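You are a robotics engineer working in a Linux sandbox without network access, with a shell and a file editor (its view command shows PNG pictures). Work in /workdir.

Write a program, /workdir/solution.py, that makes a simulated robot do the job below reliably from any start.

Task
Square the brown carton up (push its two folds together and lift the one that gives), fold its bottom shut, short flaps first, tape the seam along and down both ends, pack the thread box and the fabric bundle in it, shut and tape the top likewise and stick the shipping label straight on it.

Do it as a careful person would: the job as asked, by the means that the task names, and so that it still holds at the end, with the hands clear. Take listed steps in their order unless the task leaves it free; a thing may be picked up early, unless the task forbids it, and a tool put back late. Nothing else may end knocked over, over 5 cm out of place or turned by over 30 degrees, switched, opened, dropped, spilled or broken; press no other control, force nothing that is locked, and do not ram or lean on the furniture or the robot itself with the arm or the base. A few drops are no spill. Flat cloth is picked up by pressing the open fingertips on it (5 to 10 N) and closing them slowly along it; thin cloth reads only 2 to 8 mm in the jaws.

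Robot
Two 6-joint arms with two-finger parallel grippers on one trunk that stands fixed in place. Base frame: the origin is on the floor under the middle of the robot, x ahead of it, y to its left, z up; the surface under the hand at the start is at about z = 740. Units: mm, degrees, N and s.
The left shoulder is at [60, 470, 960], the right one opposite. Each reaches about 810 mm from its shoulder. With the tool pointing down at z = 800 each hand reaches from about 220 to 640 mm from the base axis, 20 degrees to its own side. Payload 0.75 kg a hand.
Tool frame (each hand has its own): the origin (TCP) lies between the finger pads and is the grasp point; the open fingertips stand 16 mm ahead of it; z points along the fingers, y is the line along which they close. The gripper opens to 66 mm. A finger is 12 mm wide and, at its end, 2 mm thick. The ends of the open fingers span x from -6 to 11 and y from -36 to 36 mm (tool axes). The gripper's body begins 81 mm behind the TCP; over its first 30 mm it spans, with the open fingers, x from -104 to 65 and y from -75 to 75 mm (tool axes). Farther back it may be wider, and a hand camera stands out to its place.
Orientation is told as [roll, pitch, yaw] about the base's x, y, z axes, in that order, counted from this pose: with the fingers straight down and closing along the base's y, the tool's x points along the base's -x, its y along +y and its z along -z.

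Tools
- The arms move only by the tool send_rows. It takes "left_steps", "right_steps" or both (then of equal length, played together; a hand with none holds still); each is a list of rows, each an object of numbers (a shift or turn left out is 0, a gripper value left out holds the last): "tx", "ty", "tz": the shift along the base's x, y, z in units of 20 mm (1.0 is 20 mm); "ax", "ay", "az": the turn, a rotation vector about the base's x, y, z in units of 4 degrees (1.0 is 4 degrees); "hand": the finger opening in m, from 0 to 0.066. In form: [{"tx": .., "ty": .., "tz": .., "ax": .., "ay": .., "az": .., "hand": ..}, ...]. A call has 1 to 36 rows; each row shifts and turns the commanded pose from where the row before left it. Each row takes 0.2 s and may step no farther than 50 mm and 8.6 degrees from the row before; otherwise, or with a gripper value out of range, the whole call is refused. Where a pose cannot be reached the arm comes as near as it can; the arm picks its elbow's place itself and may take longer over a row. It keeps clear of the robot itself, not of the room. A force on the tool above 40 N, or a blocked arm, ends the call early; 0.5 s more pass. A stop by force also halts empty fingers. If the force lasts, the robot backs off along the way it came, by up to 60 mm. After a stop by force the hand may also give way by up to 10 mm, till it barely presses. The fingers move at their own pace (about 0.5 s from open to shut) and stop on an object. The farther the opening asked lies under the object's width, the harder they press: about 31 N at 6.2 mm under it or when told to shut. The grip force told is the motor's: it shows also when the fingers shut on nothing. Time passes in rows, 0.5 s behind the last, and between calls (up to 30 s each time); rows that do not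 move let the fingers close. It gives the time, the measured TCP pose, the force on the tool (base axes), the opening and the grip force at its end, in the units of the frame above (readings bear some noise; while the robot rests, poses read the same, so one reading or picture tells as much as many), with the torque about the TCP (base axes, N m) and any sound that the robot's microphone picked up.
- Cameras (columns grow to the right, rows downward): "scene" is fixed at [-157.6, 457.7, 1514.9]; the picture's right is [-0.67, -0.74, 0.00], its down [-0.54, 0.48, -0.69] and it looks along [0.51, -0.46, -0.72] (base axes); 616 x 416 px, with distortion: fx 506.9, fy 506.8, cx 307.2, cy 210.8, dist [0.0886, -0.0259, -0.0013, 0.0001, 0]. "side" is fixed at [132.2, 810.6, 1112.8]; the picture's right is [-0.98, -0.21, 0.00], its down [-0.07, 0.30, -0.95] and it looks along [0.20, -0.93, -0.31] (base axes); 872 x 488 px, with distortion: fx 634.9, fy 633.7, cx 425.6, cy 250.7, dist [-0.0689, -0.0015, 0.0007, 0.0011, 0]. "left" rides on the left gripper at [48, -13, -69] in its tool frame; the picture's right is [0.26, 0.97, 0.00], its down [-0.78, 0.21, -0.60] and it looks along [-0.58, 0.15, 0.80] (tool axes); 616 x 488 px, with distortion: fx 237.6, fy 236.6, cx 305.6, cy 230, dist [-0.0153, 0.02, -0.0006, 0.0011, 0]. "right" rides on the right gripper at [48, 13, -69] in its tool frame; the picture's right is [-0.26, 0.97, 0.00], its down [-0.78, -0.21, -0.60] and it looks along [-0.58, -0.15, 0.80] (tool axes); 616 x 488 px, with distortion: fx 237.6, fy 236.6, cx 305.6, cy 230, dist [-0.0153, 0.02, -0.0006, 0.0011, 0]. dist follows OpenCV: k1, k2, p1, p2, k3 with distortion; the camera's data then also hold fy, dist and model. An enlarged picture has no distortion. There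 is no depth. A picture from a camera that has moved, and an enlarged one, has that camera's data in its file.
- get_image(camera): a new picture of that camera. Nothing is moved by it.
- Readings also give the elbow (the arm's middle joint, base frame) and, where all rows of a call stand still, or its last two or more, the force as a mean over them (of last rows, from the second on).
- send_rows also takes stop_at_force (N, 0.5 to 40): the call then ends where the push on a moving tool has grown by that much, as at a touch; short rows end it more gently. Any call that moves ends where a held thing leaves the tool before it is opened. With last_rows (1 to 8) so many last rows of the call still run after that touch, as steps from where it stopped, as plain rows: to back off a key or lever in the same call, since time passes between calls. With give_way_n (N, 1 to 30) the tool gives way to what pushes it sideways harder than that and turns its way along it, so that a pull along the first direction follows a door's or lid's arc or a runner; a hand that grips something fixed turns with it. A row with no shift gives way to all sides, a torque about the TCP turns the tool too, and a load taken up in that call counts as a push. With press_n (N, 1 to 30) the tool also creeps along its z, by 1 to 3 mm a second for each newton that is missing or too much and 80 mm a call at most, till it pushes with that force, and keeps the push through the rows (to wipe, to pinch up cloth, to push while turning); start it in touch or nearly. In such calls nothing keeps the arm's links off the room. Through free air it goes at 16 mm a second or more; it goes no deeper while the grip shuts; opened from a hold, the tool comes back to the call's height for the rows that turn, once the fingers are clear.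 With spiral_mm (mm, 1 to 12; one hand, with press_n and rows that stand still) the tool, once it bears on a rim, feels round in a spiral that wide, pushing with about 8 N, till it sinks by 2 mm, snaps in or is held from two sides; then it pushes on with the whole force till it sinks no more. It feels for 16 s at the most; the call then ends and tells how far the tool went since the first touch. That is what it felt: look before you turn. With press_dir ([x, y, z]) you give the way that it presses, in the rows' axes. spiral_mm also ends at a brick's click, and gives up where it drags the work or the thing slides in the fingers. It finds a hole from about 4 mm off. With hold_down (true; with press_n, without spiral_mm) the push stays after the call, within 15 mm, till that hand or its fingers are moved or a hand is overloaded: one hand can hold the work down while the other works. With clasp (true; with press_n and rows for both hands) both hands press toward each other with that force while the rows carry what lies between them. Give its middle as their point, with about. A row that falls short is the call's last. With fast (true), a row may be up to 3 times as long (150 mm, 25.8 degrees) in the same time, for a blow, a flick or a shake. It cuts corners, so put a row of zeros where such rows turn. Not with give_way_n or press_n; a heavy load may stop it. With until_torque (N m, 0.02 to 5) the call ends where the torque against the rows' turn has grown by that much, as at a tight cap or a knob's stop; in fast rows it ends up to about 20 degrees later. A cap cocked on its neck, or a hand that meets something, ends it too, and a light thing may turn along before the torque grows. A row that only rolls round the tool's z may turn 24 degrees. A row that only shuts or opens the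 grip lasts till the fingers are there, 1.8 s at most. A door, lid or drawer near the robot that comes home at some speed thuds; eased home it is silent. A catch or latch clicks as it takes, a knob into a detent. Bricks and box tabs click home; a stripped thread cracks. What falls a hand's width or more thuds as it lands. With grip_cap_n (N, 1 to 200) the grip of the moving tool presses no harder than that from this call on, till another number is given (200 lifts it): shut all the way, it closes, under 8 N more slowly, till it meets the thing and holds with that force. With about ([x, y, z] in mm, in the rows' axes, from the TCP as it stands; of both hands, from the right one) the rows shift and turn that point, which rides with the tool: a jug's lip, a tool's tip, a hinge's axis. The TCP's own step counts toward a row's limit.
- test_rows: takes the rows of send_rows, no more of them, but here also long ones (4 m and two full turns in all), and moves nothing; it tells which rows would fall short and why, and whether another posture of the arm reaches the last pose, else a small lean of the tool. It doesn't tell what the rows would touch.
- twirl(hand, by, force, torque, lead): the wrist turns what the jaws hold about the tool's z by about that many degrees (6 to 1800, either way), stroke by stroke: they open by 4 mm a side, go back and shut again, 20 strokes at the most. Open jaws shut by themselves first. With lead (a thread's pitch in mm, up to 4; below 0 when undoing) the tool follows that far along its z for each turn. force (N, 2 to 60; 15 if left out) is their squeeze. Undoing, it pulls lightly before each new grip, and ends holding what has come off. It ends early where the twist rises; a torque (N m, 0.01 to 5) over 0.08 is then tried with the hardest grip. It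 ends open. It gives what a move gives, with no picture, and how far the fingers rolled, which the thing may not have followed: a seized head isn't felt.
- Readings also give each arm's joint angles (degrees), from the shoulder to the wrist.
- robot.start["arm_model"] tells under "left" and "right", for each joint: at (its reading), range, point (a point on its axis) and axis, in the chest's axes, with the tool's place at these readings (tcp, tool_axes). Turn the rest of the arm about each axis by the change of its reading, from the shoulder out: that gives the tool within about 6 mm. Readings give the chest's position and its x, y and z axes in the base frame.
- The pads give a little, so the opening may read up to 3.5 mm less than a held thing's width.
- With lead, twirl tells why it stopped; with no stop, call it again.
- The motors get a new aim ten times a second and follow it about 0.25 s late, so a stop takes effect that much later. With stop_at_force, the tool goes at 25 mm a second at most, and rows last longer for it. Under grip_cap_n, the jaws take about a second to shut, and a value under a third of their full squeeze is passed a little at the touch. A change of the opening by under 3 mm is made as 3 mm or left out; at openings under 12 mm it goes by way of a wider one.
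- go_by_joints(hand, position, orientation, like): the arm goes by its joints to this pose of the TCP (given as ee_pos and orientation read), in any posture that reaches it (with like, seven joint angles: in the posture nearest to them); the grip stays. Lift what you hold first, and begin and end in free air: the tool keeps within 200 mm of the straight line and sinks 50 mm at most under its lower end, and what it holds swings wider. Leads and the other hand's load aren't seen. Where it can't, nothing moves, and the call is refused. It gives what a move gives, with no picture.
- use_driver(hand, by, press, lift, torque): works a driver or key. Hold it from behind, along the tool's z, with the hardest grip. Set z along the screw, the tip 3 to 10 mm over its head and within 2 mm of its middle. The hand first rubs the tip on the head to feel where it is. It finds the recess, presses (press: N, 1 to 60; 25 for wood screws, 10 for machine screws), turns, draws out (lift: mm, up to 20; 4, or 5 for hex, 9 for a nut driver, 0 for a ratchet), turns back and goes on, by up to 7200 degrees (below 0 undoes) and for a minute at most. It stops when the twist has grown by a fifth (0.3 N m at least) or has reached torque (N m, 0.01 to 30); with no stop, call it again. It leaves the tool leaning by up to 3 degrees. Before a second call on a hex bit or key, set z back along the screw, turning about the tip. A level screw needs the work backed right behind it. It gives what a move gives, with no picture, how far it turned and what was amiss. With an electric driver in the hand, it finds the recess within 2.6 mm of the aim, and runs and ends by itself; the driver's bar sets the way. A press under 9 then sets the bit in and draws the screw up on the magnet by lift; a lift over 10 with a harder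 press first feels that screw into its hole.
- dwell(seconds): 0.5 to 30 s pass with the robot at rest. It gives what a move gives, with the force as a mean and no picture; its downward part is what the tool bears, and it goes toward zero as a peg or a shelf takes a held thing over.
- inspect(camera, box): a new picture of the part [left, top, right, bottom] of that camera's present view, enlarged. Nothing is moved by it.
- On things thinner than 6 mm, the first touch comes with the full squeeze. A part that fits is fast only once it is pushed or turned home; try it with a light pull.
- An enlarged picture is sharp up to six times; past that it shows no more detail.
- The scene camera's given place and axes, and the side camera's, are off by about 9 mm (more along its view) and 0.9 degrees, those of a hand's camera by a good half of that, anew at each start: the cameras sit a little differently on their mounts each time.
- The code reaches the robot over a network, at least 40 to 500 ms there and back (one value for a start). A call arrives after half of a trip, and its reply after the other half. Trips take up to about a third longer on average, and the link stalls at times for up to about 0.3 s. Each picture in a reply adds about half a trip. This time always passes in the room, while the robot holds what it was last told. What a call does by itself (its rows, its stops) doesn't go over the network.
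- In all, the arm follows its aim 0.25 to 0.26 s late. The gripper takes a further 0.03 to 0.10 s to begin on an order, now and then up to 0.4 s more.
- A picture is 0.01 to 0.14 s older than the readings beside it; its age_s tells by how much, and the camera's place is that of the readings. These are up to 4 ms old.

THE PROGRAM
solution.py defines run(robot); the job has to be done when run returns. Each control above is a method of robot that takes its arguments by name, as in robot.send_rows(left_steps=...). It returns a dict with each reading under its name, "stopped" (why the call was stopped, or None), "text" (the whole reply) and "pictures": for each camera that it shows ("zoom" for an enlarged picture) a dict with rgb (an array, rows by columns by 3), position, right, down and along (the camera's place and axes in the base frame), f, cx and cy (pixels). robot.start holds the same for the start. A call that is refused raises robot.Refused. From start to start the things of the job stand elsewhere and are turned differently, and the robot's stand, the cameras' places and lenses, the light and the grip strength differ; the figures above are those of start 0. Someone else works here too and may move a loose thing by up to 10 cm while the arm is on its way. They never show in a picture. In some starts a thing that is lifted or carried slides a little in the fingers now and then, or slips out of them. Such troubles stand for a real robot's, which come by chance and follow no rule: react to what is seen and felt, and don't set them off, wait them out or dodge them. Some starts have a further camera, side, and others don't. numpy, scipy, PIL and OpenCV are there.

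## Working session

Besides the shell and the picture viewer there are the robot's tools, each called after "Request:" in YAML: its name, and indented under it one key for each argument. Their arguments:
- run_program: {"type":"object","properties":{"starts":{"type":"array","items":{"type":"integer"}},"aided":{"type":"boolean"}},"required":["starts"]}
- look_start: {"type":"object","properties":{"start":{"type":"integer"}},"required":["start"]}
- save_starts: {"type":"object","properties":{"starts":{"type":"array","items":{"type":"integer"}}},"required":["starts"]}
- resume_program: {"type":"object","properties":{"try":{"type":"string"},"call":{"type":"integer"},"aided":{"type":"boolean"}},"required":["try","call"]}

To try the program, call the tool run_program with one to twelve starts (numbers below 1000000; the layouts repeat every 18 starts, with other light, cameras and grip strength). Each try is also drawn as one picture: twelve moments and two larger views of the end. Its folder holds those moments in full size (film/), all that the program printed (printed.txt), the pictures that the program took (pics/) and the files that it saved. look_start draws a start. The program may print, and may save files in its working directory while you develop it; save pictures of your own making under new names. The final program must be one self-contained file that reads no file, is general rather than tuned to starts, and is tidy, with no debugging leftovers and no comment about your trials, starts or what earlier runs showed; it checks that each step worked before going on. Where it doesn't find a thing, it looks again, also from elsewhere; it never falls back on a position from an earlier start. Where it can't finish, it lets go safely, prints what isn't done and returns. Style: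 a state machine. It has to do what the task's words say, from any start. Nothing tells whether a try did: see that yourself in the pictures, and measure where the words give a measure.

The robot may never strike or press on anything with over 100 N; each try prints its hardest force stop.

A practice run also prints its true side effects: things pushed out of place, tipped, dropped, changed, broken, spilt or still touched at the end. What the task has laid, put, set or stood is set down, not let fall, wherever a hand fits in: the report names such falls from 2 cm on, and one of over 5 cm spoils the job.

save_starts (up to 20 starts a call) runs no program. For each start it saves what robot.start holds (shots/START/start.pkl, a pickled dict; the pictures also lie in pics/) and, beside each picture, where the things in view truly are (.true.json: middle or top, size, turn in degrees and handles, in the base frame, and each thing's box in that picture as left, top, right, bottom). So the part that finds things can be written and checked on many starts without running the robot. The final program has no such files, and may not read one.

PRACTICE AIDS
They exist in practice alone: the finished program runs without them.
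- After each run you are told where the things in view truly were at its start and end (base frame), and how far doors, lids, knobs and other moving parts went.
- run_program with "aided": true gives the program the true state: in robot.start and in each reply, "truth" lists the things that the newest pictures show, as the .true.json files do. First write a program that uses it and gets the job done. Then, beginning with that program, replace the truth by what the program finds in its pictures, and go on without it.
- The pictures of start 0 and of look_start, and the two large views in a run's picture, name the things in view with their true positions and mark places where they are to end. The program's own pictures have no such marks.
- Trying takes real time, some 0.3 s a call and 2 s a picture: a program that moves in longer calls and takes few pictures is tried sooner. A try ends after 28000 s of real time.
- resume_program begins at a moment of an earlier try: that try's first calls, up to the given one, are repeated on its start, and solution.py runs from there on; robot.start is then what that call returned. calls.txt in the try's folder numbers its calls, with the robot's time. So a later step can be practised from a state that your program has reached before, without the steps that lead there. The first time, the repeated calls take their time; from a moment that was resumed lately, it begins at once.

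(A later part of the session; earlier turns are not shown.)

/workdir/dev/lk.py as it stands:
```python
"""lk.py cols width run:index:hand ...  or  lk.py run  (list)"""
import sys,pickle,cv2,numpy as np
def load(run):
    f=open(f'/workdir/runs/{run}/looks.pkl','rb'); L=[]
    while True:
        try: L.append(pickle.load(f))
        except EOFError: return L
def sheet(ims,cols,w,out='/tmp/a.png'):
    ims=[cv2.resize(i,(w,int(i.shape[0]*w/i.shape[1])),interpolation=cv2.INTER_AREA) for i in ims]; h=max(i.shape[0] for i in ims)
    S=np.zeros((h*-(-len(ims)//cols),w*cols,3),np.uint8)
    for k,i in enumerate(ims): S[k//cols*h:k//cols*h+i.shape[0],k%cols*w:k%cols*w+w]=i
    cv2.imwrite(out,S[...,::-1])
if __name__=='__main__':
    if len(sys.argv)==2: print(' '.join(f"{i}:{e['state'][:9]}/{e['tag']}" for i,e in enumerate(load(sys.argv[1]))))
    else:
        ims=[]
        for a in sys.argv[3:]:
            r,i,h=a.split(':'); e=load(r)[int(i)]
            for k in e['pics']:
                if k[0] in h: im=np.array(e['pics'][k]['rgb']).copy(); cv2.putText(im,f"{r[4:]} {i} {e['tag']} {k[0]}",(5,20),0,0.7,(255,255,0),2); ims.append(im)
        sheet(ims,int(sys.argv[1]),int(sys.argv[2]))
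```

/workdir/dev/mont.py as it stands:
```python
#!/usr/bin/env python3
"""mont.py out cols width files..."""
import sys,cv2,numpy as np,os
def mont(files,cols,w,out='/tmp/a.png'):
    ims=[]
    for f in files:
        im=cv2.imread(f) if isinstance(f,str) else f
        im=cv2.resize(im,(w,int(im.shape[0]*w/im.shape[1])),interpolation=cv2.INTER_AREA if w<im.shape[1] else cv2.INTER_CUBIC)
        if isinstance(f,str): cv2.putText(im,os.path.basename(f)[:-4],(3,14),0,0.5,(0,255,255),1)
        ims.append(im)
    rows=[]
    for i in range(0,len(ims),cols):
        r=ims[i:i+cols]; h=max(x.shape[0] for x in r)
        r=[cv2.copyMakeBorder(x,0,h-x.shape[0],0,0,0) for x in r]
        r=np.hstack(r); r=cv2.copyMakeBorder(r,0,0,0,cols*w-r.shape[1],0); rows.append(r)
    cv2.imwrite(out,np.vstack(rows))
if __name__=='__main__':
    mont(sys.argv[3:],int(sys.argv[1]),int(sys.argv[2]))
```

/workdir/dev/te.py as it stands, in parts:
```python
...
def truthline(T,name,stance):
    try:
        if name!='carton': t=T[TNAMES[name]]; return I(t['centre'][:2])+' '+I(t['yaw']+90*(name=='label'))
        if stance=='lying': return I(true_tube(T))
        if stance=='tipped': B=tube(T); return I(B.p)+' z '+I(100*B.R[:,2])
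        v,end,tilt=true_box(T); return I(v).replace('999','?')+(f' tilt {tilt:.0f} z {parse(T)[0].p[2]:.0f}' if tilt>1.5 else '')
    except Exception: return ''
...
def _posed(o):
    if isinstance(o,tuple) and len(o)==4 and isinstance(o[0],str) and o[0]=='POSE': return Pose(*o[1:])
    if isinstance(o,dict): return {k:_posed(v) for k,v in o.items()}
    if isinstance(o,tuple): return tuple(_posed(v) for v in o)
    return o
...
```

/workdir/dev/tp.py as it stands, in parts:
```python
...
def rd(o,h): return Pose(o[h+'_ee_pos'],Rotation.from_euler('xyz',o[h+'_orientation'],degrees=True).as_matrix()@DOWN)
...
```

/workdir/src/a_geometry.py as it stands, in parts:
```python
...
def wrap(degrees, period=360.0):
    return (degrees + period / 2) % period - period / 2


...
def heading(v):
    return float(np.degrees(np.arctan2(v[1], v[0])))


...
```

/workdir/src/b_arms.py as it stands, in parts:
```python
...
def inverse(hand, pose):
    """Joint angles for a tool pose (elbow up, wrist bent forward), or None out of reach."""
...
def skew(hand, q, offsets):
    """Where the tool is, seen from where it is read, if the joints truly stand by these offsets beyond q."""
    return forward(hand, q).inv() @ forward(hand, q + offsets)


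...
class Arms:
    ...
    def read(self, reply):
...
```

```bash
cd /workdir; for s in 17 19 21 23 25; do echo "--- $s"; sed -n '/== take_label/,$p' runs/082_start$s/log.txt | grep -v 'snap\|^      T\|heard' | cut -c1-170 | sed 's/ | r tip.*lead/ | r lead/' | head -24; done | cut -c1-130; python3 dev/lk.py 082_start19 | tr ' ' '\n' | tail -16 | tr '\n' ' '; ls runs/082_start19 runs/082_start19/pics | tail -12
```

```text
--- 17
== take_label # 505 t 1023
   L72 label 581 285 0 f0.87/42 | T 585 275 0
   L73 label 578 286 1 f0.91/52 | T 585 275 0
  approached#512 | l tip 493 285 885 lead -3 -1 0 F -5 7 4 g36 | r lead 0 1 -2 F 2 3 -1 g66
  pregrasp#514 | l tip 500 285 819 lead 0 0 1 F -5 6 4 g36 | r lead 0 1 -3 F 3 4 -1 g66
  pinched#518 | l tip 538 283 817 lead -2 2 -2 F -9 3 8 g3 | r lead 0 1 -3 F 3 3 0 g66
  drawn#519 | l tip 435 284 847 lead 0 0 -1 F 6 -4 -8 g0 | r lead 0 1 -3 F 2 4 0 g66
  up#522 | l tip 435 284 915 lead 1 0 1 F 0 0 -7 g0 | r lead 0 1 -4 F 2 3 0 g66
== lay_label # 522 t 1054
   L76 top 429 -36 -17 88 89 84 87 91 f0.94/117 | T 425 -38 -16 92 90 90 90 90
  label over#528 | l tip 421 -2 947 lead 1 0 0 F -4 11 2 g0 | r lead 1 0 -1 F 0 2 -2 g66
  label laid#531 | l tip 397 5 859 lead 0 -1 0 F 2 -1 3 g0 | r lead 1 0 -3 F 1 3 -2 g66
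  pressed#535 | l tip 395 5 856 lead 2 0 2 F 0 2 3 g0 | r lead -11 9 -5 F 13 6 6 g0
  opened#538 | l tip 396 7 864 lead 1 -2 2 F 1 -2 -6 g14 | r lead -7 6 -5 F 11 6 5 g0
  out#541 | l tip 363 15 869 lead 0 0 0 F 4 -11 -7 g14 | r lead -6 6 -5 F 8 4 4 g0
== look_at_carton # 545 t 1088
   L82 top 376 -21 -15 88 86 76 83 81 f0.95/262 | T 374 -23 -15 92 90 90 90 90
  label [ 4.8 27.4  0.8]#549 | l tip 280 102 1117 lead 0 0 -1 F 0 -1 -6 g66 | r lead 1 0 -1 F -5 -9 -8 g66
== wipe_label # 549 t 1093
  wiped#553 | l tip 280 103 1123 lead 0 -1 -7 F 2 -3 0 g66 | r lead 2 0 -2 F 0 0 -6 g0
== look_at_carton # 557 t 1123
   L84 top 393 6 -21 88 86 68 80 80 f0.91/265 | T 392 2 -21 92 90 90 90 90
  label [ 4.2 26.8  0.7]#562 | l tip 281 101 1115 lead -1 0 1 F 0 -1 -7 g66 | r lead -1 1 -1 F 4 9 5 g66
Done.
--- 19
== take_label # 523 t 913
   L66 label 644 347 -5 f0.89/40 | T 647 343 -4
   L67 label 642 347 -4 f0.91/48 | T 647 343 -4
  approached#530 | l tip 554 354 884 lead 0 -1 1 F -7 5 2 g36 | r lead 3 0 -4 F 2 4 0 g66
  pregrasp#532 | l tip 565 354 820 lead -1 -1 0 F 2 -1 5 g36 | r lead 3 0 -4 F 2 4 0 g66
  pinched#536 | l tip 600 352 817 lead -1 -2 -1 F -15 3 11 g3 | r lead 3 0 -5 F 2 4 0 g66
  drawn#537 | l tip 497 359 840 lead 2 -2 6 F 8 -3 -9 g0 | r lead 3 0 -5 F 2 4 1 g66
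  up#540 | l tip 497 358 911 lead 2 -2 5 F 0 -1 -9 g0 | r lead 3 0 -6 F 3 4 1 g66
== lay_label # 540 t 939
   L70 top 428 -46 -19 88 38 -18 36 79 f0.94/148 | T 429 -41 -19 92 90 90 90 90
  label over#546 | l tip 422 -12 946 lead 0 0 1 F -4 13 2 g0 | r lead -2 0 3 F -1 -1 1 g66
  label laid#549 | l tip 399 -3 859 lead -1 0 0 F 1 -4 4 g0 | r lead -2 0 3 F -2 -1 1 g66
  pressed#554 | l tip 396 -4 857 lead 2 0 2 F -4 6 5 g0 | r lead -11 9 -4 F 16 7 5 g0
  opened#557 | l tip 397 -3 860 lead 1 -1 6 F -1 0 -7 g14 | r lead -5 5 -4 F 9 6 4 g0
  out#560 | l tip 367 8 865 lead -2 0 3 F 4 -12 -8 g14 | r lead -4 5 -4 F 8 4 4 g0
== look_at_carton # 564 t 970
   L76 top 383 -30 -18 88 84 79 83 82 f0.96/241 | T 385 -26 -17 92 90 90 90 90
  label [ 4.9 25.5  3. ]#568 | l tip 281 102 1116 lead -1 -1 1 F 1 -3 -5 g66 | r lead 0 1 2 F -4 -9 -6 g66
== wipe_label # 568 t 976
  wiped#573 | l tip 281 103 1123 lead -1 -2 -6 F 2 -4 1 g66 | r lead 1 1 -4 F -2 -1 -7 g0
== look_at_carton # 577 t 1004
   L78 top 410 -10 -25 88 85 83 84 82 f0.95/220 | T 412 -6 -25 92 90 90 90 90
  label [ 4.4 24.8  2.7]#582 | l tip 281 103 1113 lead -1 -1 3 F 5 -12 5 g66 | r lead 0 1 -2 F 0 0 -1 g66
Done.
--- 21
== take_label # 486 t 974
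   L63 label 604 284 -24 f0.88/37 | T 605 284 -24
   L64 label 602 286 -24 f0.91/64 | T 605 284 -24
  approached#494 | l tip 522 321 886 lead -1 0 -1 F 11 -4 -5 g36 | r lead 1 2 -5 F 2 3 0 g66
  pregrasp#495 | l tip 531 316 820 lead -1 1 0 F -8 2 7 g36 | r lead 1 2 -5 F 3 4 1 g66
  pinched#499 | l tip 563 302 817 lead -1 1 -2 F -14 7 9 g4 | r lead 1 2 -5 F 2 3 0 g66
  drawn#500 | l tip 473 342 846 lead -2 1 0 F 10 -3 -10 g0 | r lead 1 2 -6 F 2 3 0 g66
  up#503 | l tip 473 344 914 lead -2 -1 1 F -3 0 -8 g0 | r lead 1 2 -6 F 2 3 0 g66
== lay_label # 503 t 1008
   L67 top 424 -44 -19 87 90 84 90 91 f0.95/105 | T 420 -39 -19 92 90 90 90 90
  !! 509 ['left hand ourow 6 (row 6: joint 4 at its end (1 is at the shoulder); short by 20.0 mm and 1.']
lay_label: could not carry the label
  trouble#509 | l tip 455 220 955 lead 0 0 0 F -7 5 2 g0 | r lead 0 0 0 F 3 4 0 g66
== start_over # 512 t 1018
== look_at_carton # 516 t 1025
   L69 top 425 -44 -19 88 87 84 47 80 f0.89/234 | T 420 -39 -19 92 90 90 90 90
  label None#520 | l tip 280 105 1117 lead 0 -3 -1 F -5 12 -10 g66 | r lead 0 1 0 F 4 8 3 g66
== take_label # 520 t 1035
   (no find)
   (no find)
   (no find)
   (no find)
   (no find)
take_label: the label is not to be seen
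--- 23
== take_label # 596 t 1169
   L78 label 674 245 -150 f0.88/38 | T 677 245 30
   L79 label 673 244 -150 f0.90/53 | T 677 245 30
  approached#602 | l tip 597 202 884 lead -1 -2 1 F -1 1 3 g36 | r lead 1 0 -6 F 3 3 -1 g66
  pregrasp#604 | l tip 605 203 820 lead 0 2 0 F -6 5 5 g36 | r lead 1 0 -7 F 3 4 0 g66
  pinched#608 | l tip 636 220 817 lead -1 2 -1 F -10 2 8 g3 | r lead 2 0 -7 F 3 3 0 g66
  drawn#609 | l tip 547 173 842 lead 1 0 3 F 9 -8 -7 g0 | r lead 2 0 -8 F 2 4 0 g66
  up#612 | l tip 546 174 913 lead 2 -1 3 F -1 1 -6 g0 | r lead 2 0 -8 F 2 3 0 g66
== lay_label # 612 t 1197
   L82 top 429 -40 -19 88 88 85 90 91 f0.96/111 | T 428 -39 -19 92 90 90 90 90
  label over#619 | l tip 424 -8 946 lead -1 1 1 F -6 9 2 g0 | r lead -1 1 1 F 1 3 -3 g66
  label laid#622 | l tip 400 0 860 lead -1 2 -1 F 2 -2 5 g0 | r lead -1 1 0 F 2 3 -2 g66
  pressed#626 | l tip 398 0 858 lead 0 2 0 F -1 1 5 g0 | r lead -14 11 -6 F 18 7 7 g0
  opened#629 | l tip 399 0 862 lead -1 2 3 F 4 -8 -8 g14 | r lead -8 6 -6 F 13 7 7 g0
  out#632 | l tip 367 12 867 lead -2 1 2 F 7 -10 -7 g14 | r lead -6 5 -6 F 11 8 5 g0
== look_at_carton # 636 t 1231
STOPPED
--- 25
== take_label # 539 t 1107
   L74 label 637 311 -12 f0.89/39 | T 639 310 -12
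   L75 label 634 314 -12 f0.91/51 | T 639 310 -12
  approached#544 | l tip 548 330 884 lead 0 2 1 F 11 -5 -7 g35 | r lead -1 -2 -1 F -3 -3 -2 g66
  pregrasp#545 | l tip 556 329 820 lead 2 1 0 F -8 3 6 g35 | r lead -1 -2 -1 F -2 -3 -1 g66
  pinched#549 | l tip 592 322 818 lead 0 1 -3 F -16 4 9 g3 | r lead -1 -2 -1 F -2 -3 0 g66
  drawn#550 | l tip 494 342 844 lead 0 1 2 F 9 -3 -9 g0 | r lead -1 -3 -1 F -1 -3 -1 g66
  up#553 | l tip 491 341 912 lead 3 1 4 F -1 1 -9 g0 | r lead -1 -3 -1 F -2 -2 -1 g66
== lay_label # 553 t 1136
   L78 top 425 -41 -17 87 37 83 36 80 f0.94/132 | T 422 -35 -17 92 90 90 90 90
  label over#559 | l tip 416 -6 947 lead 2 0 0 F -3 14 1 g0 | r lead 0 -2 -3 F 0 -3 -3 g66
  label laid#562 | l tip 394 0 860 lead -1 1 -1 F 1 -1 4 g0 | r lead 0 -3 -3 F 0 -2 -1 g66
  pressed#567 | l tip 392 -1 858 lead 2 2 0 F -1 2 4 g0 | r lead -14 8 -7 F 16 6 7 g0
  opened#570 | l tip 392 -1 866 lead 1 1 0 F 5 -13 -8 g14 | r lead -9 5 -7 F 12 7 6 g0
  out#573 | l tip 360 10 866 lead 0 1 2 F 5 -14 -7 g14 | r lead -8 5 -7 F 10 5 5 g0
== look_at_carton # 577 t 1174
   L84 top 367 -26 -15 89 84 80 83 82 f0.94/270 | T 366 -20 -15 92 90 90 90 90
  label [ 8.3 26.9  3.8]#581 | l tip 281 102 1118 lead 0 -1 -1 F 2 -6 0 g66 | r lead 1 0 -2 F -1 0 -8 g66
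== wipe_label # 581 t 1180
  wiped#586 | l tip 281 104 1124 lead -1 -2 -7 F 2 -4 1 g66 | r lead 1 2 1 F -2 -2 -6 g0
== look_at_carton # 590 t 1212
STOPPED
65:look_at_c/carton 66:take_labe/label 67:take_labe/label 68:take_labe/pregrasp 69:take_labe/drawn 70:lay_label/carton 71:lay_label/label over 72:lay_label/label laid 73:lay_label/pressed 74:lay_label/opened 75:lay_label/out 76:look_at_c/carton 77:wipe_labe/wiped 78:look_at_c/carton 625_right.json
625_right.png
631_left.json
631_left.png
632_right.json
632_right.png
633_zoom.json
633_zoom.png
638_left.json
638_left.png
639_right.json
639_right.png
```

```bash
cd /workdir; python3 dev/lk.py 4 450 082_start19:68:l 082_start19:69:l 082_start19:70:r 082_start19:71:r 082_start19:72:lr 082_start19:73:l 082_start19:74:l 082_start19:75:l 082_start19:76:r 082_start19:78:lr
```

```text
(no output)
```

View /tmp/a.png

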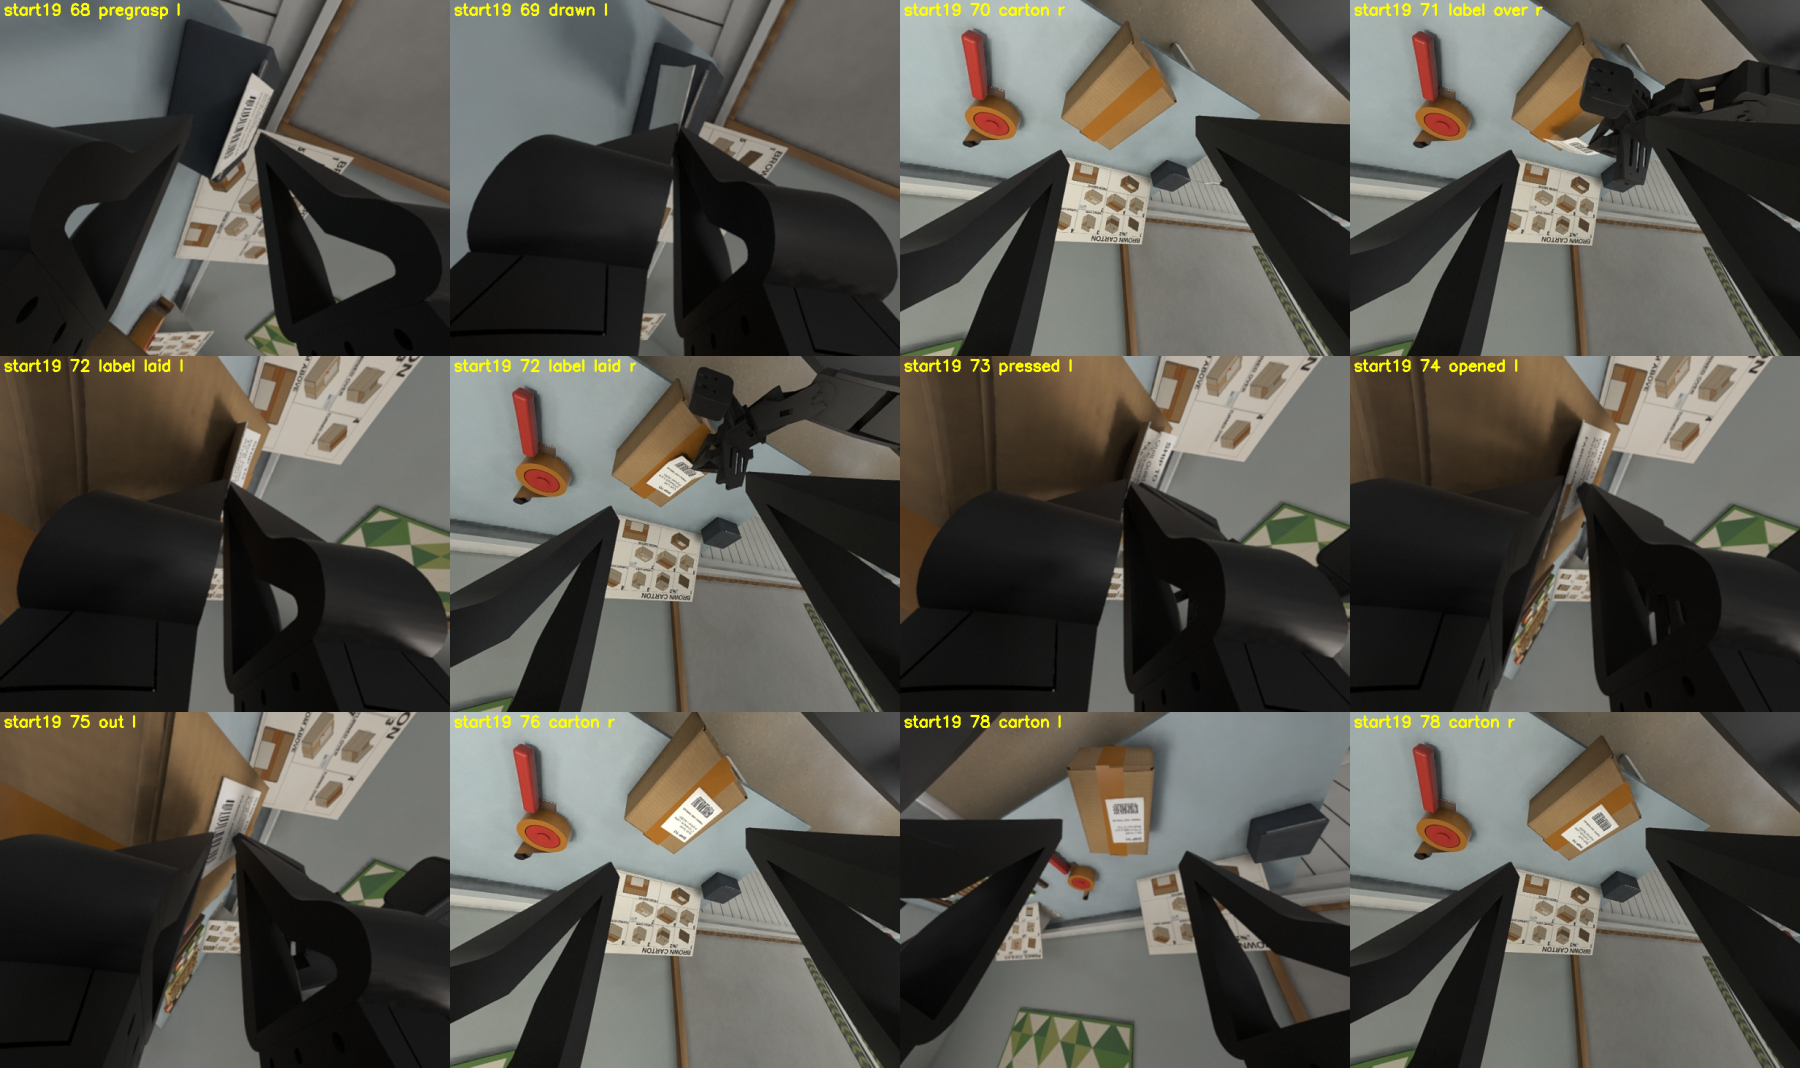

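```bash
cd /workdir; cat > /tmp/l1.py <<'E'
import sys; A=sys.argv[1:]; sys.argv=sys.argv[:1]
exec(open('/workdir/dev/vz.py').read())
for run in A:
    C=xl.load('/workdir/runs/'+run); last=None
    for i,(n,kw,o) in list(enumerate(C))[-48:]:
        T={t['name']:t for t in o.get('truth',[])}; t=T.get('shipping label')
        if t and t['centre'][2]<900:
            s={k:v for k,v in t.items() if k not in('box','name')}
            if s!=last: print(run[4:],i,s)
            last=s
E
python3 /tmp/l1.py 082_start19 082_start17 | cut -c1-200 | awk 'NR%2==1' | head -24; cp runs/082_start19/pics/633_zoom.png /tmp/z1.png; python3 dev/mont.py 3 600 $(ls runs/082_start19/pics/*zoom.png) $(ls runs/082_start17/pics/*zoom.png | tail -3)
```

```text
start19 535 {'centre': [647.0, 343.0, 815.0], 'size': [76.0, 114.0, 0.0], 'yaw': -94.0, 'tilt': 0, 'foot_top_z': [814.0, 816.0]}
start19 537 {'centre': [538.0, 352.0, 813.0], 'size': [76.0, 114.0, 0.0], 'yaw': -91.0, 'tilt': 36, 'foot_top_z': [779.0, 847.0]}
start19 539 {'centre': [535.0, 351.0, 810.0], 'size': [76.0, 114.0, 0.0], 'yaw': -91.0, 'tilt': 41, 'foot_top_z': [772.0, 847.0]}
start19 541 {'centre': [536.0, 351.0, 882.0], 'size': [76.0, 114.0, 0.0], 'yaw': -91.0, 'tilt': 40, 'foot_top_z': [845.0, 919.0]}
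start19 549 {'centre': [444.0, -18.0, 855.0], 'size': [76.0, 114.0, 0.0], 'yaw': -107.0, 'tilt': 5, 'foot_top_z': [845.0, 866.0]}
start19 553 {'centre': [443.0, -18.0, 855.0], 'size': [76.0, 114.0, 0.0], 'yaw': -107.0, 'tilt': 4, 'foot_top_z': [845.0, 865.0]}
start19 557 {'centre': [441.0, -18.0, 851.0], 'size': [76.0, 114.0, 0.0], 'yaw': -107.0, 'tilt': 0, 'foot_top_z': [845.0, 858.0]}
start19 560 {'centre': [439.0, -17.0, 845.0], 'size': [76.0, 114.0, 0.0], 'yaw': -107.0, 'tilt': 0, 'foot_top_z': [845.0, 846.0]}
start19 571 {'centre': [385.0, 22.0, 845.0], 'size': [76.0, 114.0, 0.0], 'yaw': -99.0, 'tilt': 0, 'foot_top_z': [845.0, 846.0]}
start19 573 {'centre': [427.0, 15.0, 846.0], 'size': [76.0, 114.0, 0.0], 'yaw': -112.0, 'tilt': 0, 'foot_top_z': [845.0, 846.0]}
start17 518 {'centre': [586.0, 275.0, 818.0], 'size': [76.0, 114.0, 0.0], 'yaw': -90.0, 'tilt': 0, 'foot_top_z': [815.0, 821.0]}
start17 520 {'centre': [474.0, 277.0, 819.0], 'size': [76.0, 114.0, 0.0], 'yaw': -89.0, 'tilt': 40, 'foot_top_z': [785.0, 853.0]}
start17 522 {'centre': [475.0, 277.0, 888.0], 'size': [76.0, 114.0, 0.0], 'yaw': -89.0, 'tilt': 36, 'foot_top_z': [857.0, 920.0]}
start17 524 {'centre': [475.0, 276.0, 889.0], 'size': [76.0, 114.0, 0.0], 'yaw': -89.0, 'tilt': 39, 'foot_top_z': [856.0, 922.0]}
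start17 531 {'centre': [440.0, -13.0, 854.0], 'size': [76.0, 114.0, 0.0], 'yaw': -107.0, 'tilt': 2, 'foot_top_z': [845.0, 864.0]}
start17 534 {'centre': [440.0, -13.0, 854.0], 'size': [76.0, 114.0, 0.0], 'yaw': -107.0, 'tilt': 1, 'foot_top_z': [845.0, 862.0]}
start17 538 {'centre': [438.0, -13.0, 852.0], 'size': [76.0, 114.0, 0.0], 'yaw': -107.0, 'tilt': 0, 'foot_top_z': [845.0, 860.0]}
start17 541 {'centre': [436.0, -13.0, 845.0], 'size': [76.0, 114.0, 0.0], 'yaw': -107.0, 'tilt': 0, 'foot_top_z': [845.0, 846.0]}
start17 551 {'centre': [376.0, 30.0, 845.0], 'size': [76.0, 114.0, 0.0], 'yaw': -104.0, 'tilt': 0, 'foot_top_z': [845.0, 846.0]}
start17 553 {'centre': [407.0, 26.0, 845.0], 'size': [76.0, 114.0, 0.0], 'yaw': -111.0, 'tilt': 0, 'foot_top_z': [845.0, 846.0]}
```

View /tmp/a.png

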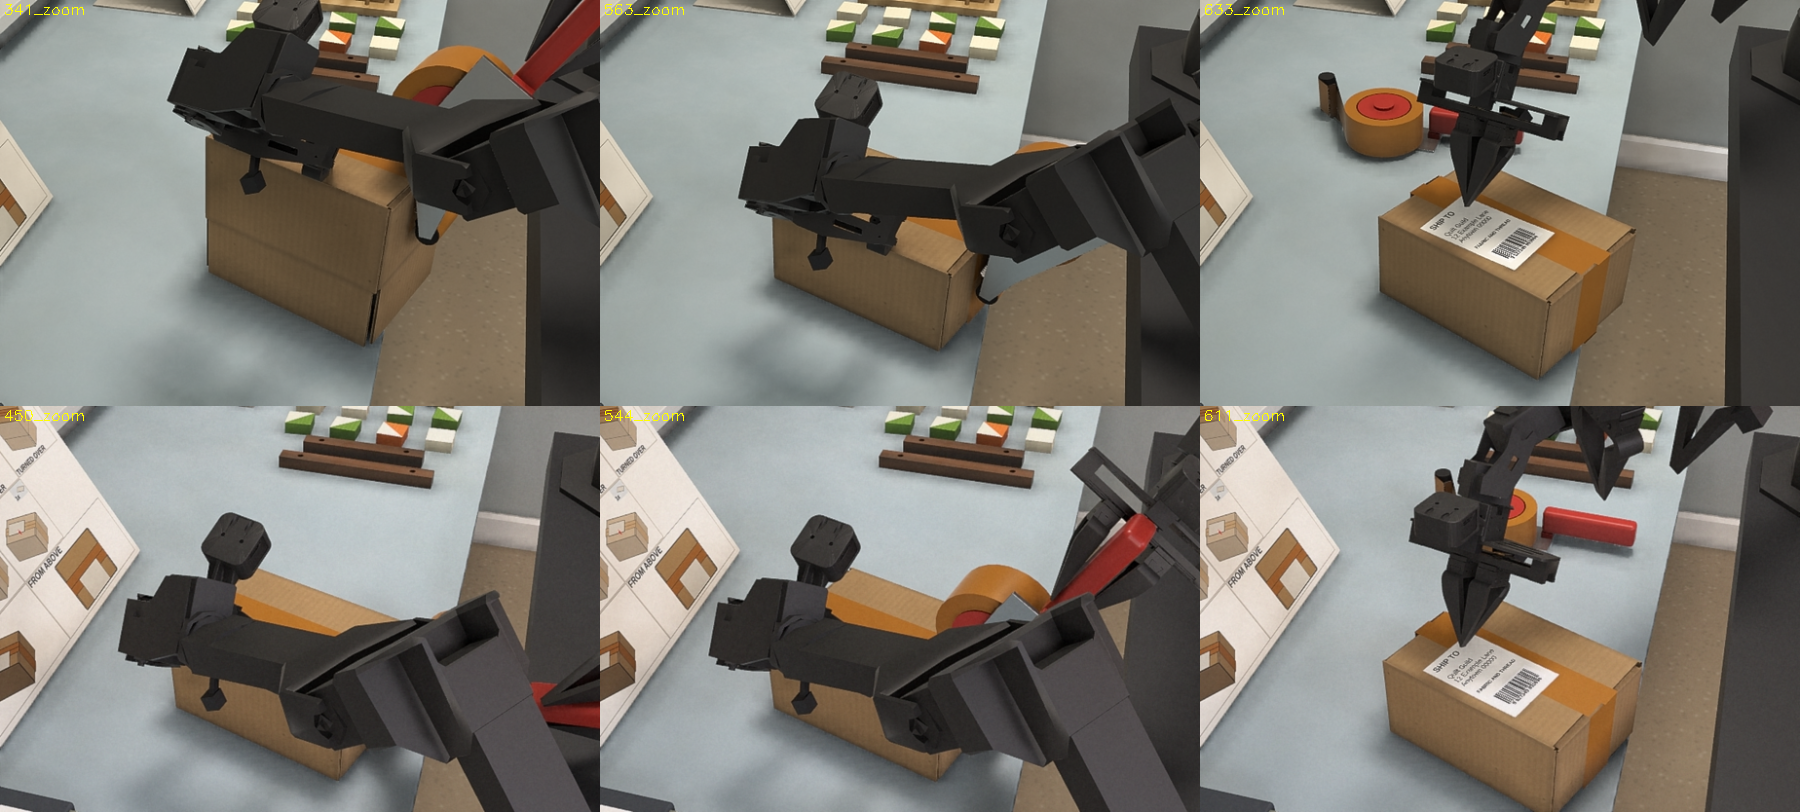

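```bash
cd /workdir; cat > /tmp/l2.py <<'E'
import sys; A=sys.argv[1:]; sys.argv=sys.argv[:1]
exec(open('/workdir/dev/tp.py').read())
def states(run):
    f=open(f'/workdir/runs/{run}/states.pkl','rb'); L=[]
    while True:
        try: L.append(_posed(pickle.load(f)))
        except EOFError: return L
for run in A:
    C=xl.load('/workdir/runs/'+run); S=states(run); s=[x for x in S if x['state']=='lay_label'][0]; t0=[x for x in S if x['state']=='take_label'][0]
    hold=s['job']['label_hold']; off=s['drives']['left']['offsets']; out=[]
    print(run,'slant',I(heading(hold.R[:,2])),'cam',I(hold.R[1,0]),'offs',np.round(off,1))
    for i in range(t0['n']+6,min(s['n']+14,len(C))):
        n,kw,o=C[i]
        if n!='send_rows': continue
        T={t['name']:t for t in o.get('truth',[])}; t=T.get('shipping label')
        at=rd(o,'left')@skew('left',np.delete(o['left_joint angles'],2),off); L=at@hold.inv()
        q=inverse('left',at)
        if t and 'left_steps' in kw: out.append(f"{i}:g{o['left_grip_width']:.0f} est {L.yaw:.0f} roll {np.degrees(np.arcsin(L.R[2,1])):.0f} T {wrap(t['yaw']+90,180):.0f} q4 {q[3]:.0f} q5 {q[4]:.0f}")
    print('  '+' | '.join(out))
E
python3 /tmp/l2.py 082_start{17,19,21,23,25}
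```

```text
082_start17 slant 0 cam 1 offs [-0.7 -0.3  0.2 -1.1  1.5 -1.6]
  512:g36 est 1 roll -0 T 0 q4 -124 q5 43 | 513:g36 est 0 roll -0 T 0 q4 -134 q5 49 | 514:g36 est 1 roll -0 T 0 q4 -132 q5 50 | 517:g36 est 1 roll 0 T 0 q4 -133 q5 46 | 518:g3 est 1 roll 0 T 0 q4 -134 q5 46 | 519:g0 est 1 roll 0 T 1 q4 -122 q5 53 | 522:g0 est 1 roll 0 T 1 q4 -111 q5 46 | 527:g0 est 1 roll 0 T 1 q4 -100 q5 43 | 528:g0 est -16 roll -0 T -16 q4 -85 q5 45 | 531:g0 est -16 roll -0 T -17 q4 -98 q5 47
082_start19 slant 10 cam 1 offs [-1.1  0.1 -0.5  1.9  1.8  0.3]
  529:g36 est -4 roll 0 T -4 q4 -131 q5 38 | 530:g36 est -3 roll -0 T -4 q4 -130 q5 38 | 531:g36 est -4 roll 0 T -4 q4 -138 q5 44 | 532:g36 est -3 roll -0 T -4 q4 -139 q5 44 | 535:g36 est -3 roll -1 T -4 q4 -139 q5 40 | 536:g3 est -4 roll 0 T -3 q4 -139 q5 41 | 537:g0 est -3 roll -0 T -1 q4 -136 q5 49 | 540:g0 est -4 roll -0 T -1 q4 -125 q5 39 | 544:g0 est -4 roll -0 T -1 q4 -113 q5 34 | 545:g0 est -19 roll -0 T -16 q4 -78 q5 54 | 546:g0 est -19 roll -0 T -16 q4 -78 q5 54 | 549:g0 est -19 roll -0 T -17 q4 -88 q5 54
082_start21 slant -10 cam 1 offs [-1.7 -0.7  0.5  3.9  0.  -1.5]
  492:g66 est -24 roll 0 T -24 q4 138 q5 37 | 494:g36 est -24 roll -0 T -24 q4 139 q5 38 | 495:g36 est -24 roll 0 T -24 q4 148 q5 46 | 498:g36 est -24 roll 0 T -24 q4 146 q5 42 | 499:g4 est -24 roll -0 T -25 q4 146 q5 42 | 500:g0 est -24 roll 0 T -26 q4 145 q5 50 | 503:g0 est -24 roll -0 T -26 q4 132 q5 37 | 508:g0 est -24 roll 0 T -26 q4 120 q5 31 | 509:g0 est -23 roll 0 T -25 q4 179 q5 20 | 513:g30 est -22 roll -0 T -73 q4 179 q5 20 | 514:g30 est -23 roll -0 T -62 q4 176 q5 9 | 515:g30 est -22 roll 0 T -34 q4 179 q5 9
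082_start23 slant -20 cam 1 offs [ 1.3  0.2 -0.2 -3.9  0.3  2.9]
  602:g36 est 30 roll 0 T 30 q4 -92 q5 45 | 603:g36 est 30 roll -0 T 30 q4 -101 q5 45 | 604:g36 est 30 roll -0 T 30 q4 -101 q5 45 | 607:g36 est 30 roll 0 T 30 q4 -102 q5 42 | 608:g3 est 30 roll -1 T 30 q4 -103 q5 42 | 609:g0 est 30 roll 0 T 27 q4 -94 q5 50 | 612:g0 est 30 roll 0 T 27 q4 -86 q5 50 | 617:g0 est 30 roll 0 T 27 q4 -81 q5 52 | 618:g0 est -19 roll 0 T -22 q4 -119 q5 21 | 619:g0 est -19 roll 0 T -22 q4 -117 q5 20 | 622:g0 est -20 roll 0 T -22 q4 -139 q5 31
082_start25 slant 10 cam 1 offs [-0.9 -0.8  0.6  1.6 -0.4  2.9]
  545:g35 est -12 roll 0 T -12 q4 -150 q5 43 | 548:g35 est -12 roll -0 T -12 q4 -149 q5 39 | 549:g3 est -12 roll 1 T -12 q4 -149 q5 39 | 550:g0 est -12 roll 0 T -10 q4 -148 q5 46 | 553:g0 est -12 roll -0 T -10 q4 -138 q5 35 | 558:g0 est -12 roll 0 T -10 q4 -124 q5 28 | 559:g0 est -17 roll -0 T -15 q4 -76 q5 56 | 562:g0 est -17 roll -0 T -15 q4 -84 q5 56
```

```bash
cd /workdir; sed -n '/== pack # 2[78]/,/put_back/p' runs/082_start25/log.txt | tail -9 | cut -c1-170; grep -B9 -A3 'right hand is caught' runs/082_start23/log.txt | cut -c1-170; for s in 17 19 21 23 24 25; do echo "-- $s"; grep -A14 '== snap_open' runs/082_start$s/log.txt | grep '^  \(down\|in\|snap\|35\)#\|^   L.*lying' | sed 's/ F [-0-9 ]*g[0-9]*//g; s/ tip / /g; s/#[0-9]*//; s/ f0.*| T/ T/' | tr '\n' ';' | sed 's/;  down/\n down/g; s/  */ /g' | cut -c1-400; echo; done
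```

```text
   L41 fabric 521 -463 6 f0.84/156 | T 520 -457 -173
  approached#294 | l tip 279 102 1123 lead 1 -1 -6 F 3 -4 1 g66 | r tip 519 -464 825 lead 2 1 2 F 0 0 4 g66
  !! 296 ['stopped in row 1 (right hand): the force on the tool passed its limit at 40 N (the reading']
  gripped#296 | l tip 279 103 1123 lead 0 0 0 F -1 3 -2 g66 | r tip 534 -464 785 lead 0 0 0 F 3 1 2 g24
pack: missed the fabric bundle
  trouble#296 | l tip 279 103 1123 lead 0 0 0 F -1 3 -2 g66 | r tip 534 -464 785 lead 0 0 0 F 3 1 2 g24
   L42 snap trouble
      T 
== put_back # 299 t 622
== look_at_carton # 456 t 880
   L61 top 414 -41 -24 88 -22 -33 70 69 f0.95/201 | T 415 -40 -23 92 -22 -32 70 68
== fold_long_flaps # 461 t 889
   L62 top 412 -41 -23 88 -23 -32 70 68 f0.93/218 | T 415 -40 -23 92 -22 -32 70 68
  approached#466 | l tip 319 103 956 lead -1 0 -1 F 4 -6 -4 g66 | r tip 409 -54 949 lead -2 2 1 F 9 10 -2 g66
  above#467 | l tip 336 94 885 lead 0 0 -1 F -5 7 4 g66 | r tip 417 -29 887 lead 1 0 -3 F -10 -12 1 g66
  down#469 | l tip 382 73 885 lead 0 2 -1 F -4 6 4 g2 | r tip 416 -29 820 lead 2 1 0 F 2 1 3 g64
  B55#470 | l tip 362 26 871 lead -1 0 -5 F -1 11 8 g2 | r tip 415 -30 819 lead 2 1 2 F 0 -1 3 g64
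  !! 471 ['stopped in row 6 (right hand): the force on the tool passed its limit at 40 N (the reading']
fold_long_flaps: the right hand is caught
  trouble#471 | l tip 356 13 878 lead 0 0 0 F 0 2 1 g6 | r tip 386 -62 909 lead 0 0 0 F 3 5 -2 g66
   L63 snap trouble
      T 403 -90 -34 92 52 -32 89 86 tilt 26 z 895
-- 17
 L5 lying 432 22 0 2 T 431 19 -1 2
 down | l 433 144 743 lead 0 -1 0 | r 431 -245 746 lead 1 -2 0; in | l 433 118 745 lead 0 2 0 | r 427 -247 748 lead 4 0 2; snap | l 433 119 744 lead 0 0 -1 | r 432 -243 770 lead 0 -3 -8; 35 | l 432 121 744 lead 1 -1 0 | r 430 -215 845 lead 2 -5 -9; L6 lying 436 11 0 20 T 428 8 -1 19; L7 lying 434 11 0 20 T 428 8 -1 19;

-- 19
 L5 lying 442 20 -3 3 T 440 24 -2 2
 down | l 447 142 744 lead 0 -1 0 | r 428 -248 744 lead 2 0 0; in | l 453 102 750 lead -7 1 -5 | r 423 -255 748 lead 7 6 0; snap | l 441 84 757 lead 5 18 -13 | r 423 -228 780 lead 7 -19 -21; 35 | l 443 95 755 lead 3 8 -10 | r 428 -210 854 lead 4 -11 -20; L6 lying 446 38 -3 2 T 443 41 -3 2; L7 lying 444 39 -3 2 T 443 41 -3 2; L10 lying 433 22 0 3 T 432 26 -1 2
 down | l 433 142 744 lead 0 1 0 | r 431 -247 743 lead 1 1 0; in | l 436 113 745 lead -2 2 1 | r 425 -252 747 lead 6 6 -1; snap | l 438 115 744 lead -4 -1 0 | r 432 -247 777 lead 0 1 -18; 35 | l 438 119 744 lead -4 -4 0 | r 438 -229 853 lead -5 9 -20; L11 lying 438 11 -1 2 T 436 14 -1 2; L12 lying 436 11 -1 3 T 436 14 -1 2
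 down | l 435 131 744 lead 2 1 0 | r 432 -258 743 lead 1 0 0; in | l 440 102 745 lead -4 3 0 | r 427 -263 746 lead 6 5 2; snap | l 442 105 744 lead -5 0 0 | r 433 -256 777 lead 0 -2 -16; 35 | l 441 105 744 lead -4 -1 0 | r 431 -224 851 lead 2 -7 -16; L13 lying 440 -5 -1 15 T 436 -2 -1 14; L14 lying 437 -5 -1 15 T 436 -2 -1 14;

-- 21
 L6 lying 426 20 2 2 T 422 20 3 2
 down | l 422 140 743 lead 1 1 0 | r 434 -247 743 lead 0 -2 0; in | l 425 112 744 lead -2 2 0 | r 427 -252 745 lead 7 3 2; snap | l 426 114 743 lead -2 0 -1 | r 436 -247 775 lead -1 -1 -16; 35 | l 427 120 743 lead -3 -5 0 | r 439 -227 851 lead -6 5 -18; L7 lying 434 9 1 1 T 428 11 2 2; L8 lying 431 10 1 2 T 428 11 2 2
 down | l 427 133 743 lead 2 -2 0 | r 442 -258 743 lead -4 -1 0; in | l 430 104 744 lead -1 0 1 | r 445 -260 747 lead -6 2 0; snap | l 430 105 744 lead -1 -1 0 | r 442 -258 757 lead -4 0 2; 35 | l 430 105 743 lead -1 -2 0 | r 441 -231 833 lead -3 0 0; L9 lying 435 -3 2 21 T 428 -2 2 22; L10 lying 430 -4 2 23 T 428 -2 2 22;

-- 23
 L6 lying 433 19 1 2 T 431 18 2 2
 down | l 432 141 744 lead 0 -1 0 | r 438 -246 751 lead -2 -3 0; in | l 434 115 747 lead -2 1 -2 | r 435 -251 754 lead 0 1 1; snap | l 423 98 747 lead 9 17 -4 | r 430 -223 778 lead 6 -25 -11; 35 | l 426 110 744 lead 5 5 0 | r 432 -211 848 lead 4 -11 -7; L7 lying 432 -13 0 1 T 432 -14 2 2; L8 lying 432 -12 0 2 T 432 -14 2 2; L11 lying 432 19 1 2 T 432 18 2 2
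 down | l 429 141 743 lead 2 -2 0 | r 435 -245 747 lead 0 -5 1; in | l 432 118 744 lead -2 1 0 | r 431 -250 750 lead 3 -1 1; snap | l 422 99 747 lead 8 20 -4 | r 423 -220 779 lead 12 -29 -15; 35 | l 425 109 744 lead 5 10 -1 | r 428 -214 847 lead 6 -9 -9; L12 lying 430 -12 3 1 T 429 -12 4 2; L13 lying 429 -10 3 2 T 429 -12 4 2; L16 lying 433 16 -1 2 T 433 15 1 2
 down | l 431 136 742 lead 2 1 0 | r 435 -249 744 lead -5 -3 0; in | l 434 113 744 lead -1 0 0 | r 436 -254 748 lead -6 2 1; snap | l 435 114 743 lead -1 -1 -1 | r 434 -251 759 lead -4 -1 2; 35 | l 435 115 743 lead -1 -1 0 | r 431 -224 834 lead 0 -1 1; L17 lying 436 4 0 21 T 434 4 1 22; L18 lying 431 3 -1 24 T 434 4 1 22;

-- 24
 L6 lying 429 19 2 1 T 429 19 4 2
 down | l 421 139 744 lead 3 0 0 | r 438 -250 739 lead 1 0 0; in | l 424 128 745 lead 0 2 1 | r 430 -253 741 lead 8 3 2; snap | l 418 114 746 lead 7 16 -1 | r 430 -222 776 lead 9 -27 -20; 35 | l 422 123 746 lead 3 7 -2 | r 432 -213 844 lead 5 -9 -15; L7 lying 430 10 5 0 T 427 8 6 2; L8 lying 427 7 4 1 T 427 8 6 2
 down | l 415 128 744 lead 2 0 0 | r 446 -261 740 lead 1 0 0; in | l 424 92 744 lead -4 1 1 | r 442 -273 741 lead 5 11 2; snap | l 422 97 744 lead -2 -3 0 | r 448 -265 770 lead -1 4 -16; 35 | l 423 99 744 lead -3 -5 0 | r 453 -247 848 lead -7 13 -19; L9 lying 432 -5 4 0 T 428 -5 5 2; L10 lying 430 -7 3 1 T 428 -5 5 2; L13 lying 428 20 0 2 T 429 22 2 2
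 down | l 425 141 744 lead 2 0 0 | r 429 -250 740 lead 1 0 0; in | l 427 112 744 lead 0 2 1 | r 423 -255 744 lead 6 5 1; snap | l 429 114 744 lead -2 -1 0 | r 431 -246 776 lead -2 -3 -19; 35 | l 428 115 744 lead -1 -1 0 | r 428 -219 848 lead 1 -3 -17; L14 lying 436 10 1 17 T 432 9 2 18; L15 lying 432 8 1 17 T 432 9 2 18;

-- 25
 L5 lying 439 28 1 2 T 434 28 2 2
 down | l 436 146 745 lead 1 3 0 | r 442 -242 745 lead 1 1 0; in | l 435 121 745 lead 2 0 1 | r 437 -245 748 lead 6 4 0; snap | l 437 122 745 lead 0 -1 0 | r 445 -239 777 lead -2 -1 -17; 35 | l 436 122 745 lead 1 -1 0 | r 442 -209 852 lead 0 -5 -17; L6 lying 440 14 1 18 T 436 12 2 19; L7 lying 438 12 1 19 T 436 12 2 19;
```

```bash
cd /workdir; ls runs/082_start23/pics/*zoom.png; python3 dev/lk.py 3 600 082_start23:63:lr 082_start23:62:r; cp /tmp/a.png /tmp/b.png; python3 - <<'E'
import sys; sys.argv=sys.argv[:1]
exec(open('/workdir/dev/tp.py').read())
C=xl.load('/workdir/runs/082_start23')
for i in range(467,474):
    n,kw,o=C[i]
    if n!='send_rows': continue
    T={t['name']:t for t in o['truth']}
    print(i,len(kw.get('right_steps',[])),'r',I(rd(o,'right')((0,0,16))),I(o['right_ft_force']),truthline(T,'carton','top'),(o['stopped'] or '')[:230])
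E
python3 dev/mont.py 2 700 $(ls runs/082_start23/pics/*zoom.png | sed -n 3p) /tmp/b.png
```

```text
runs/082_start23/pics/303_zoom.png
runs/082_start23/pics/386_zoom.png
runs/082_start23/pics/528_zoom.png
runs/082_start23/pics/639_zoom.png
467 5 r 418 -21 887 -10 -12 1 415 -40 -23 92 -22 -32 70 68 
468 10 r 417 -22 822 3 2 3 412 -42 -23 92 -22 -32 112 107 
469 0 r 417 -22 820 2 1 3 412 -42 -23 92 -23 -32 111 108 
470 0 r 417 -23 819 0 -1 3 412 -42 -23 92 52 -32 112 109 
471 6 r 388 -54 908 3 5 -2 402 -90 -34 92 52 -32 89 86 tilt 27 z 896 stopped in row 6 (right hand): the force on the tool passed its limit at 40 N (the readings are from after the stop); the commanded pose is now the measured one
```

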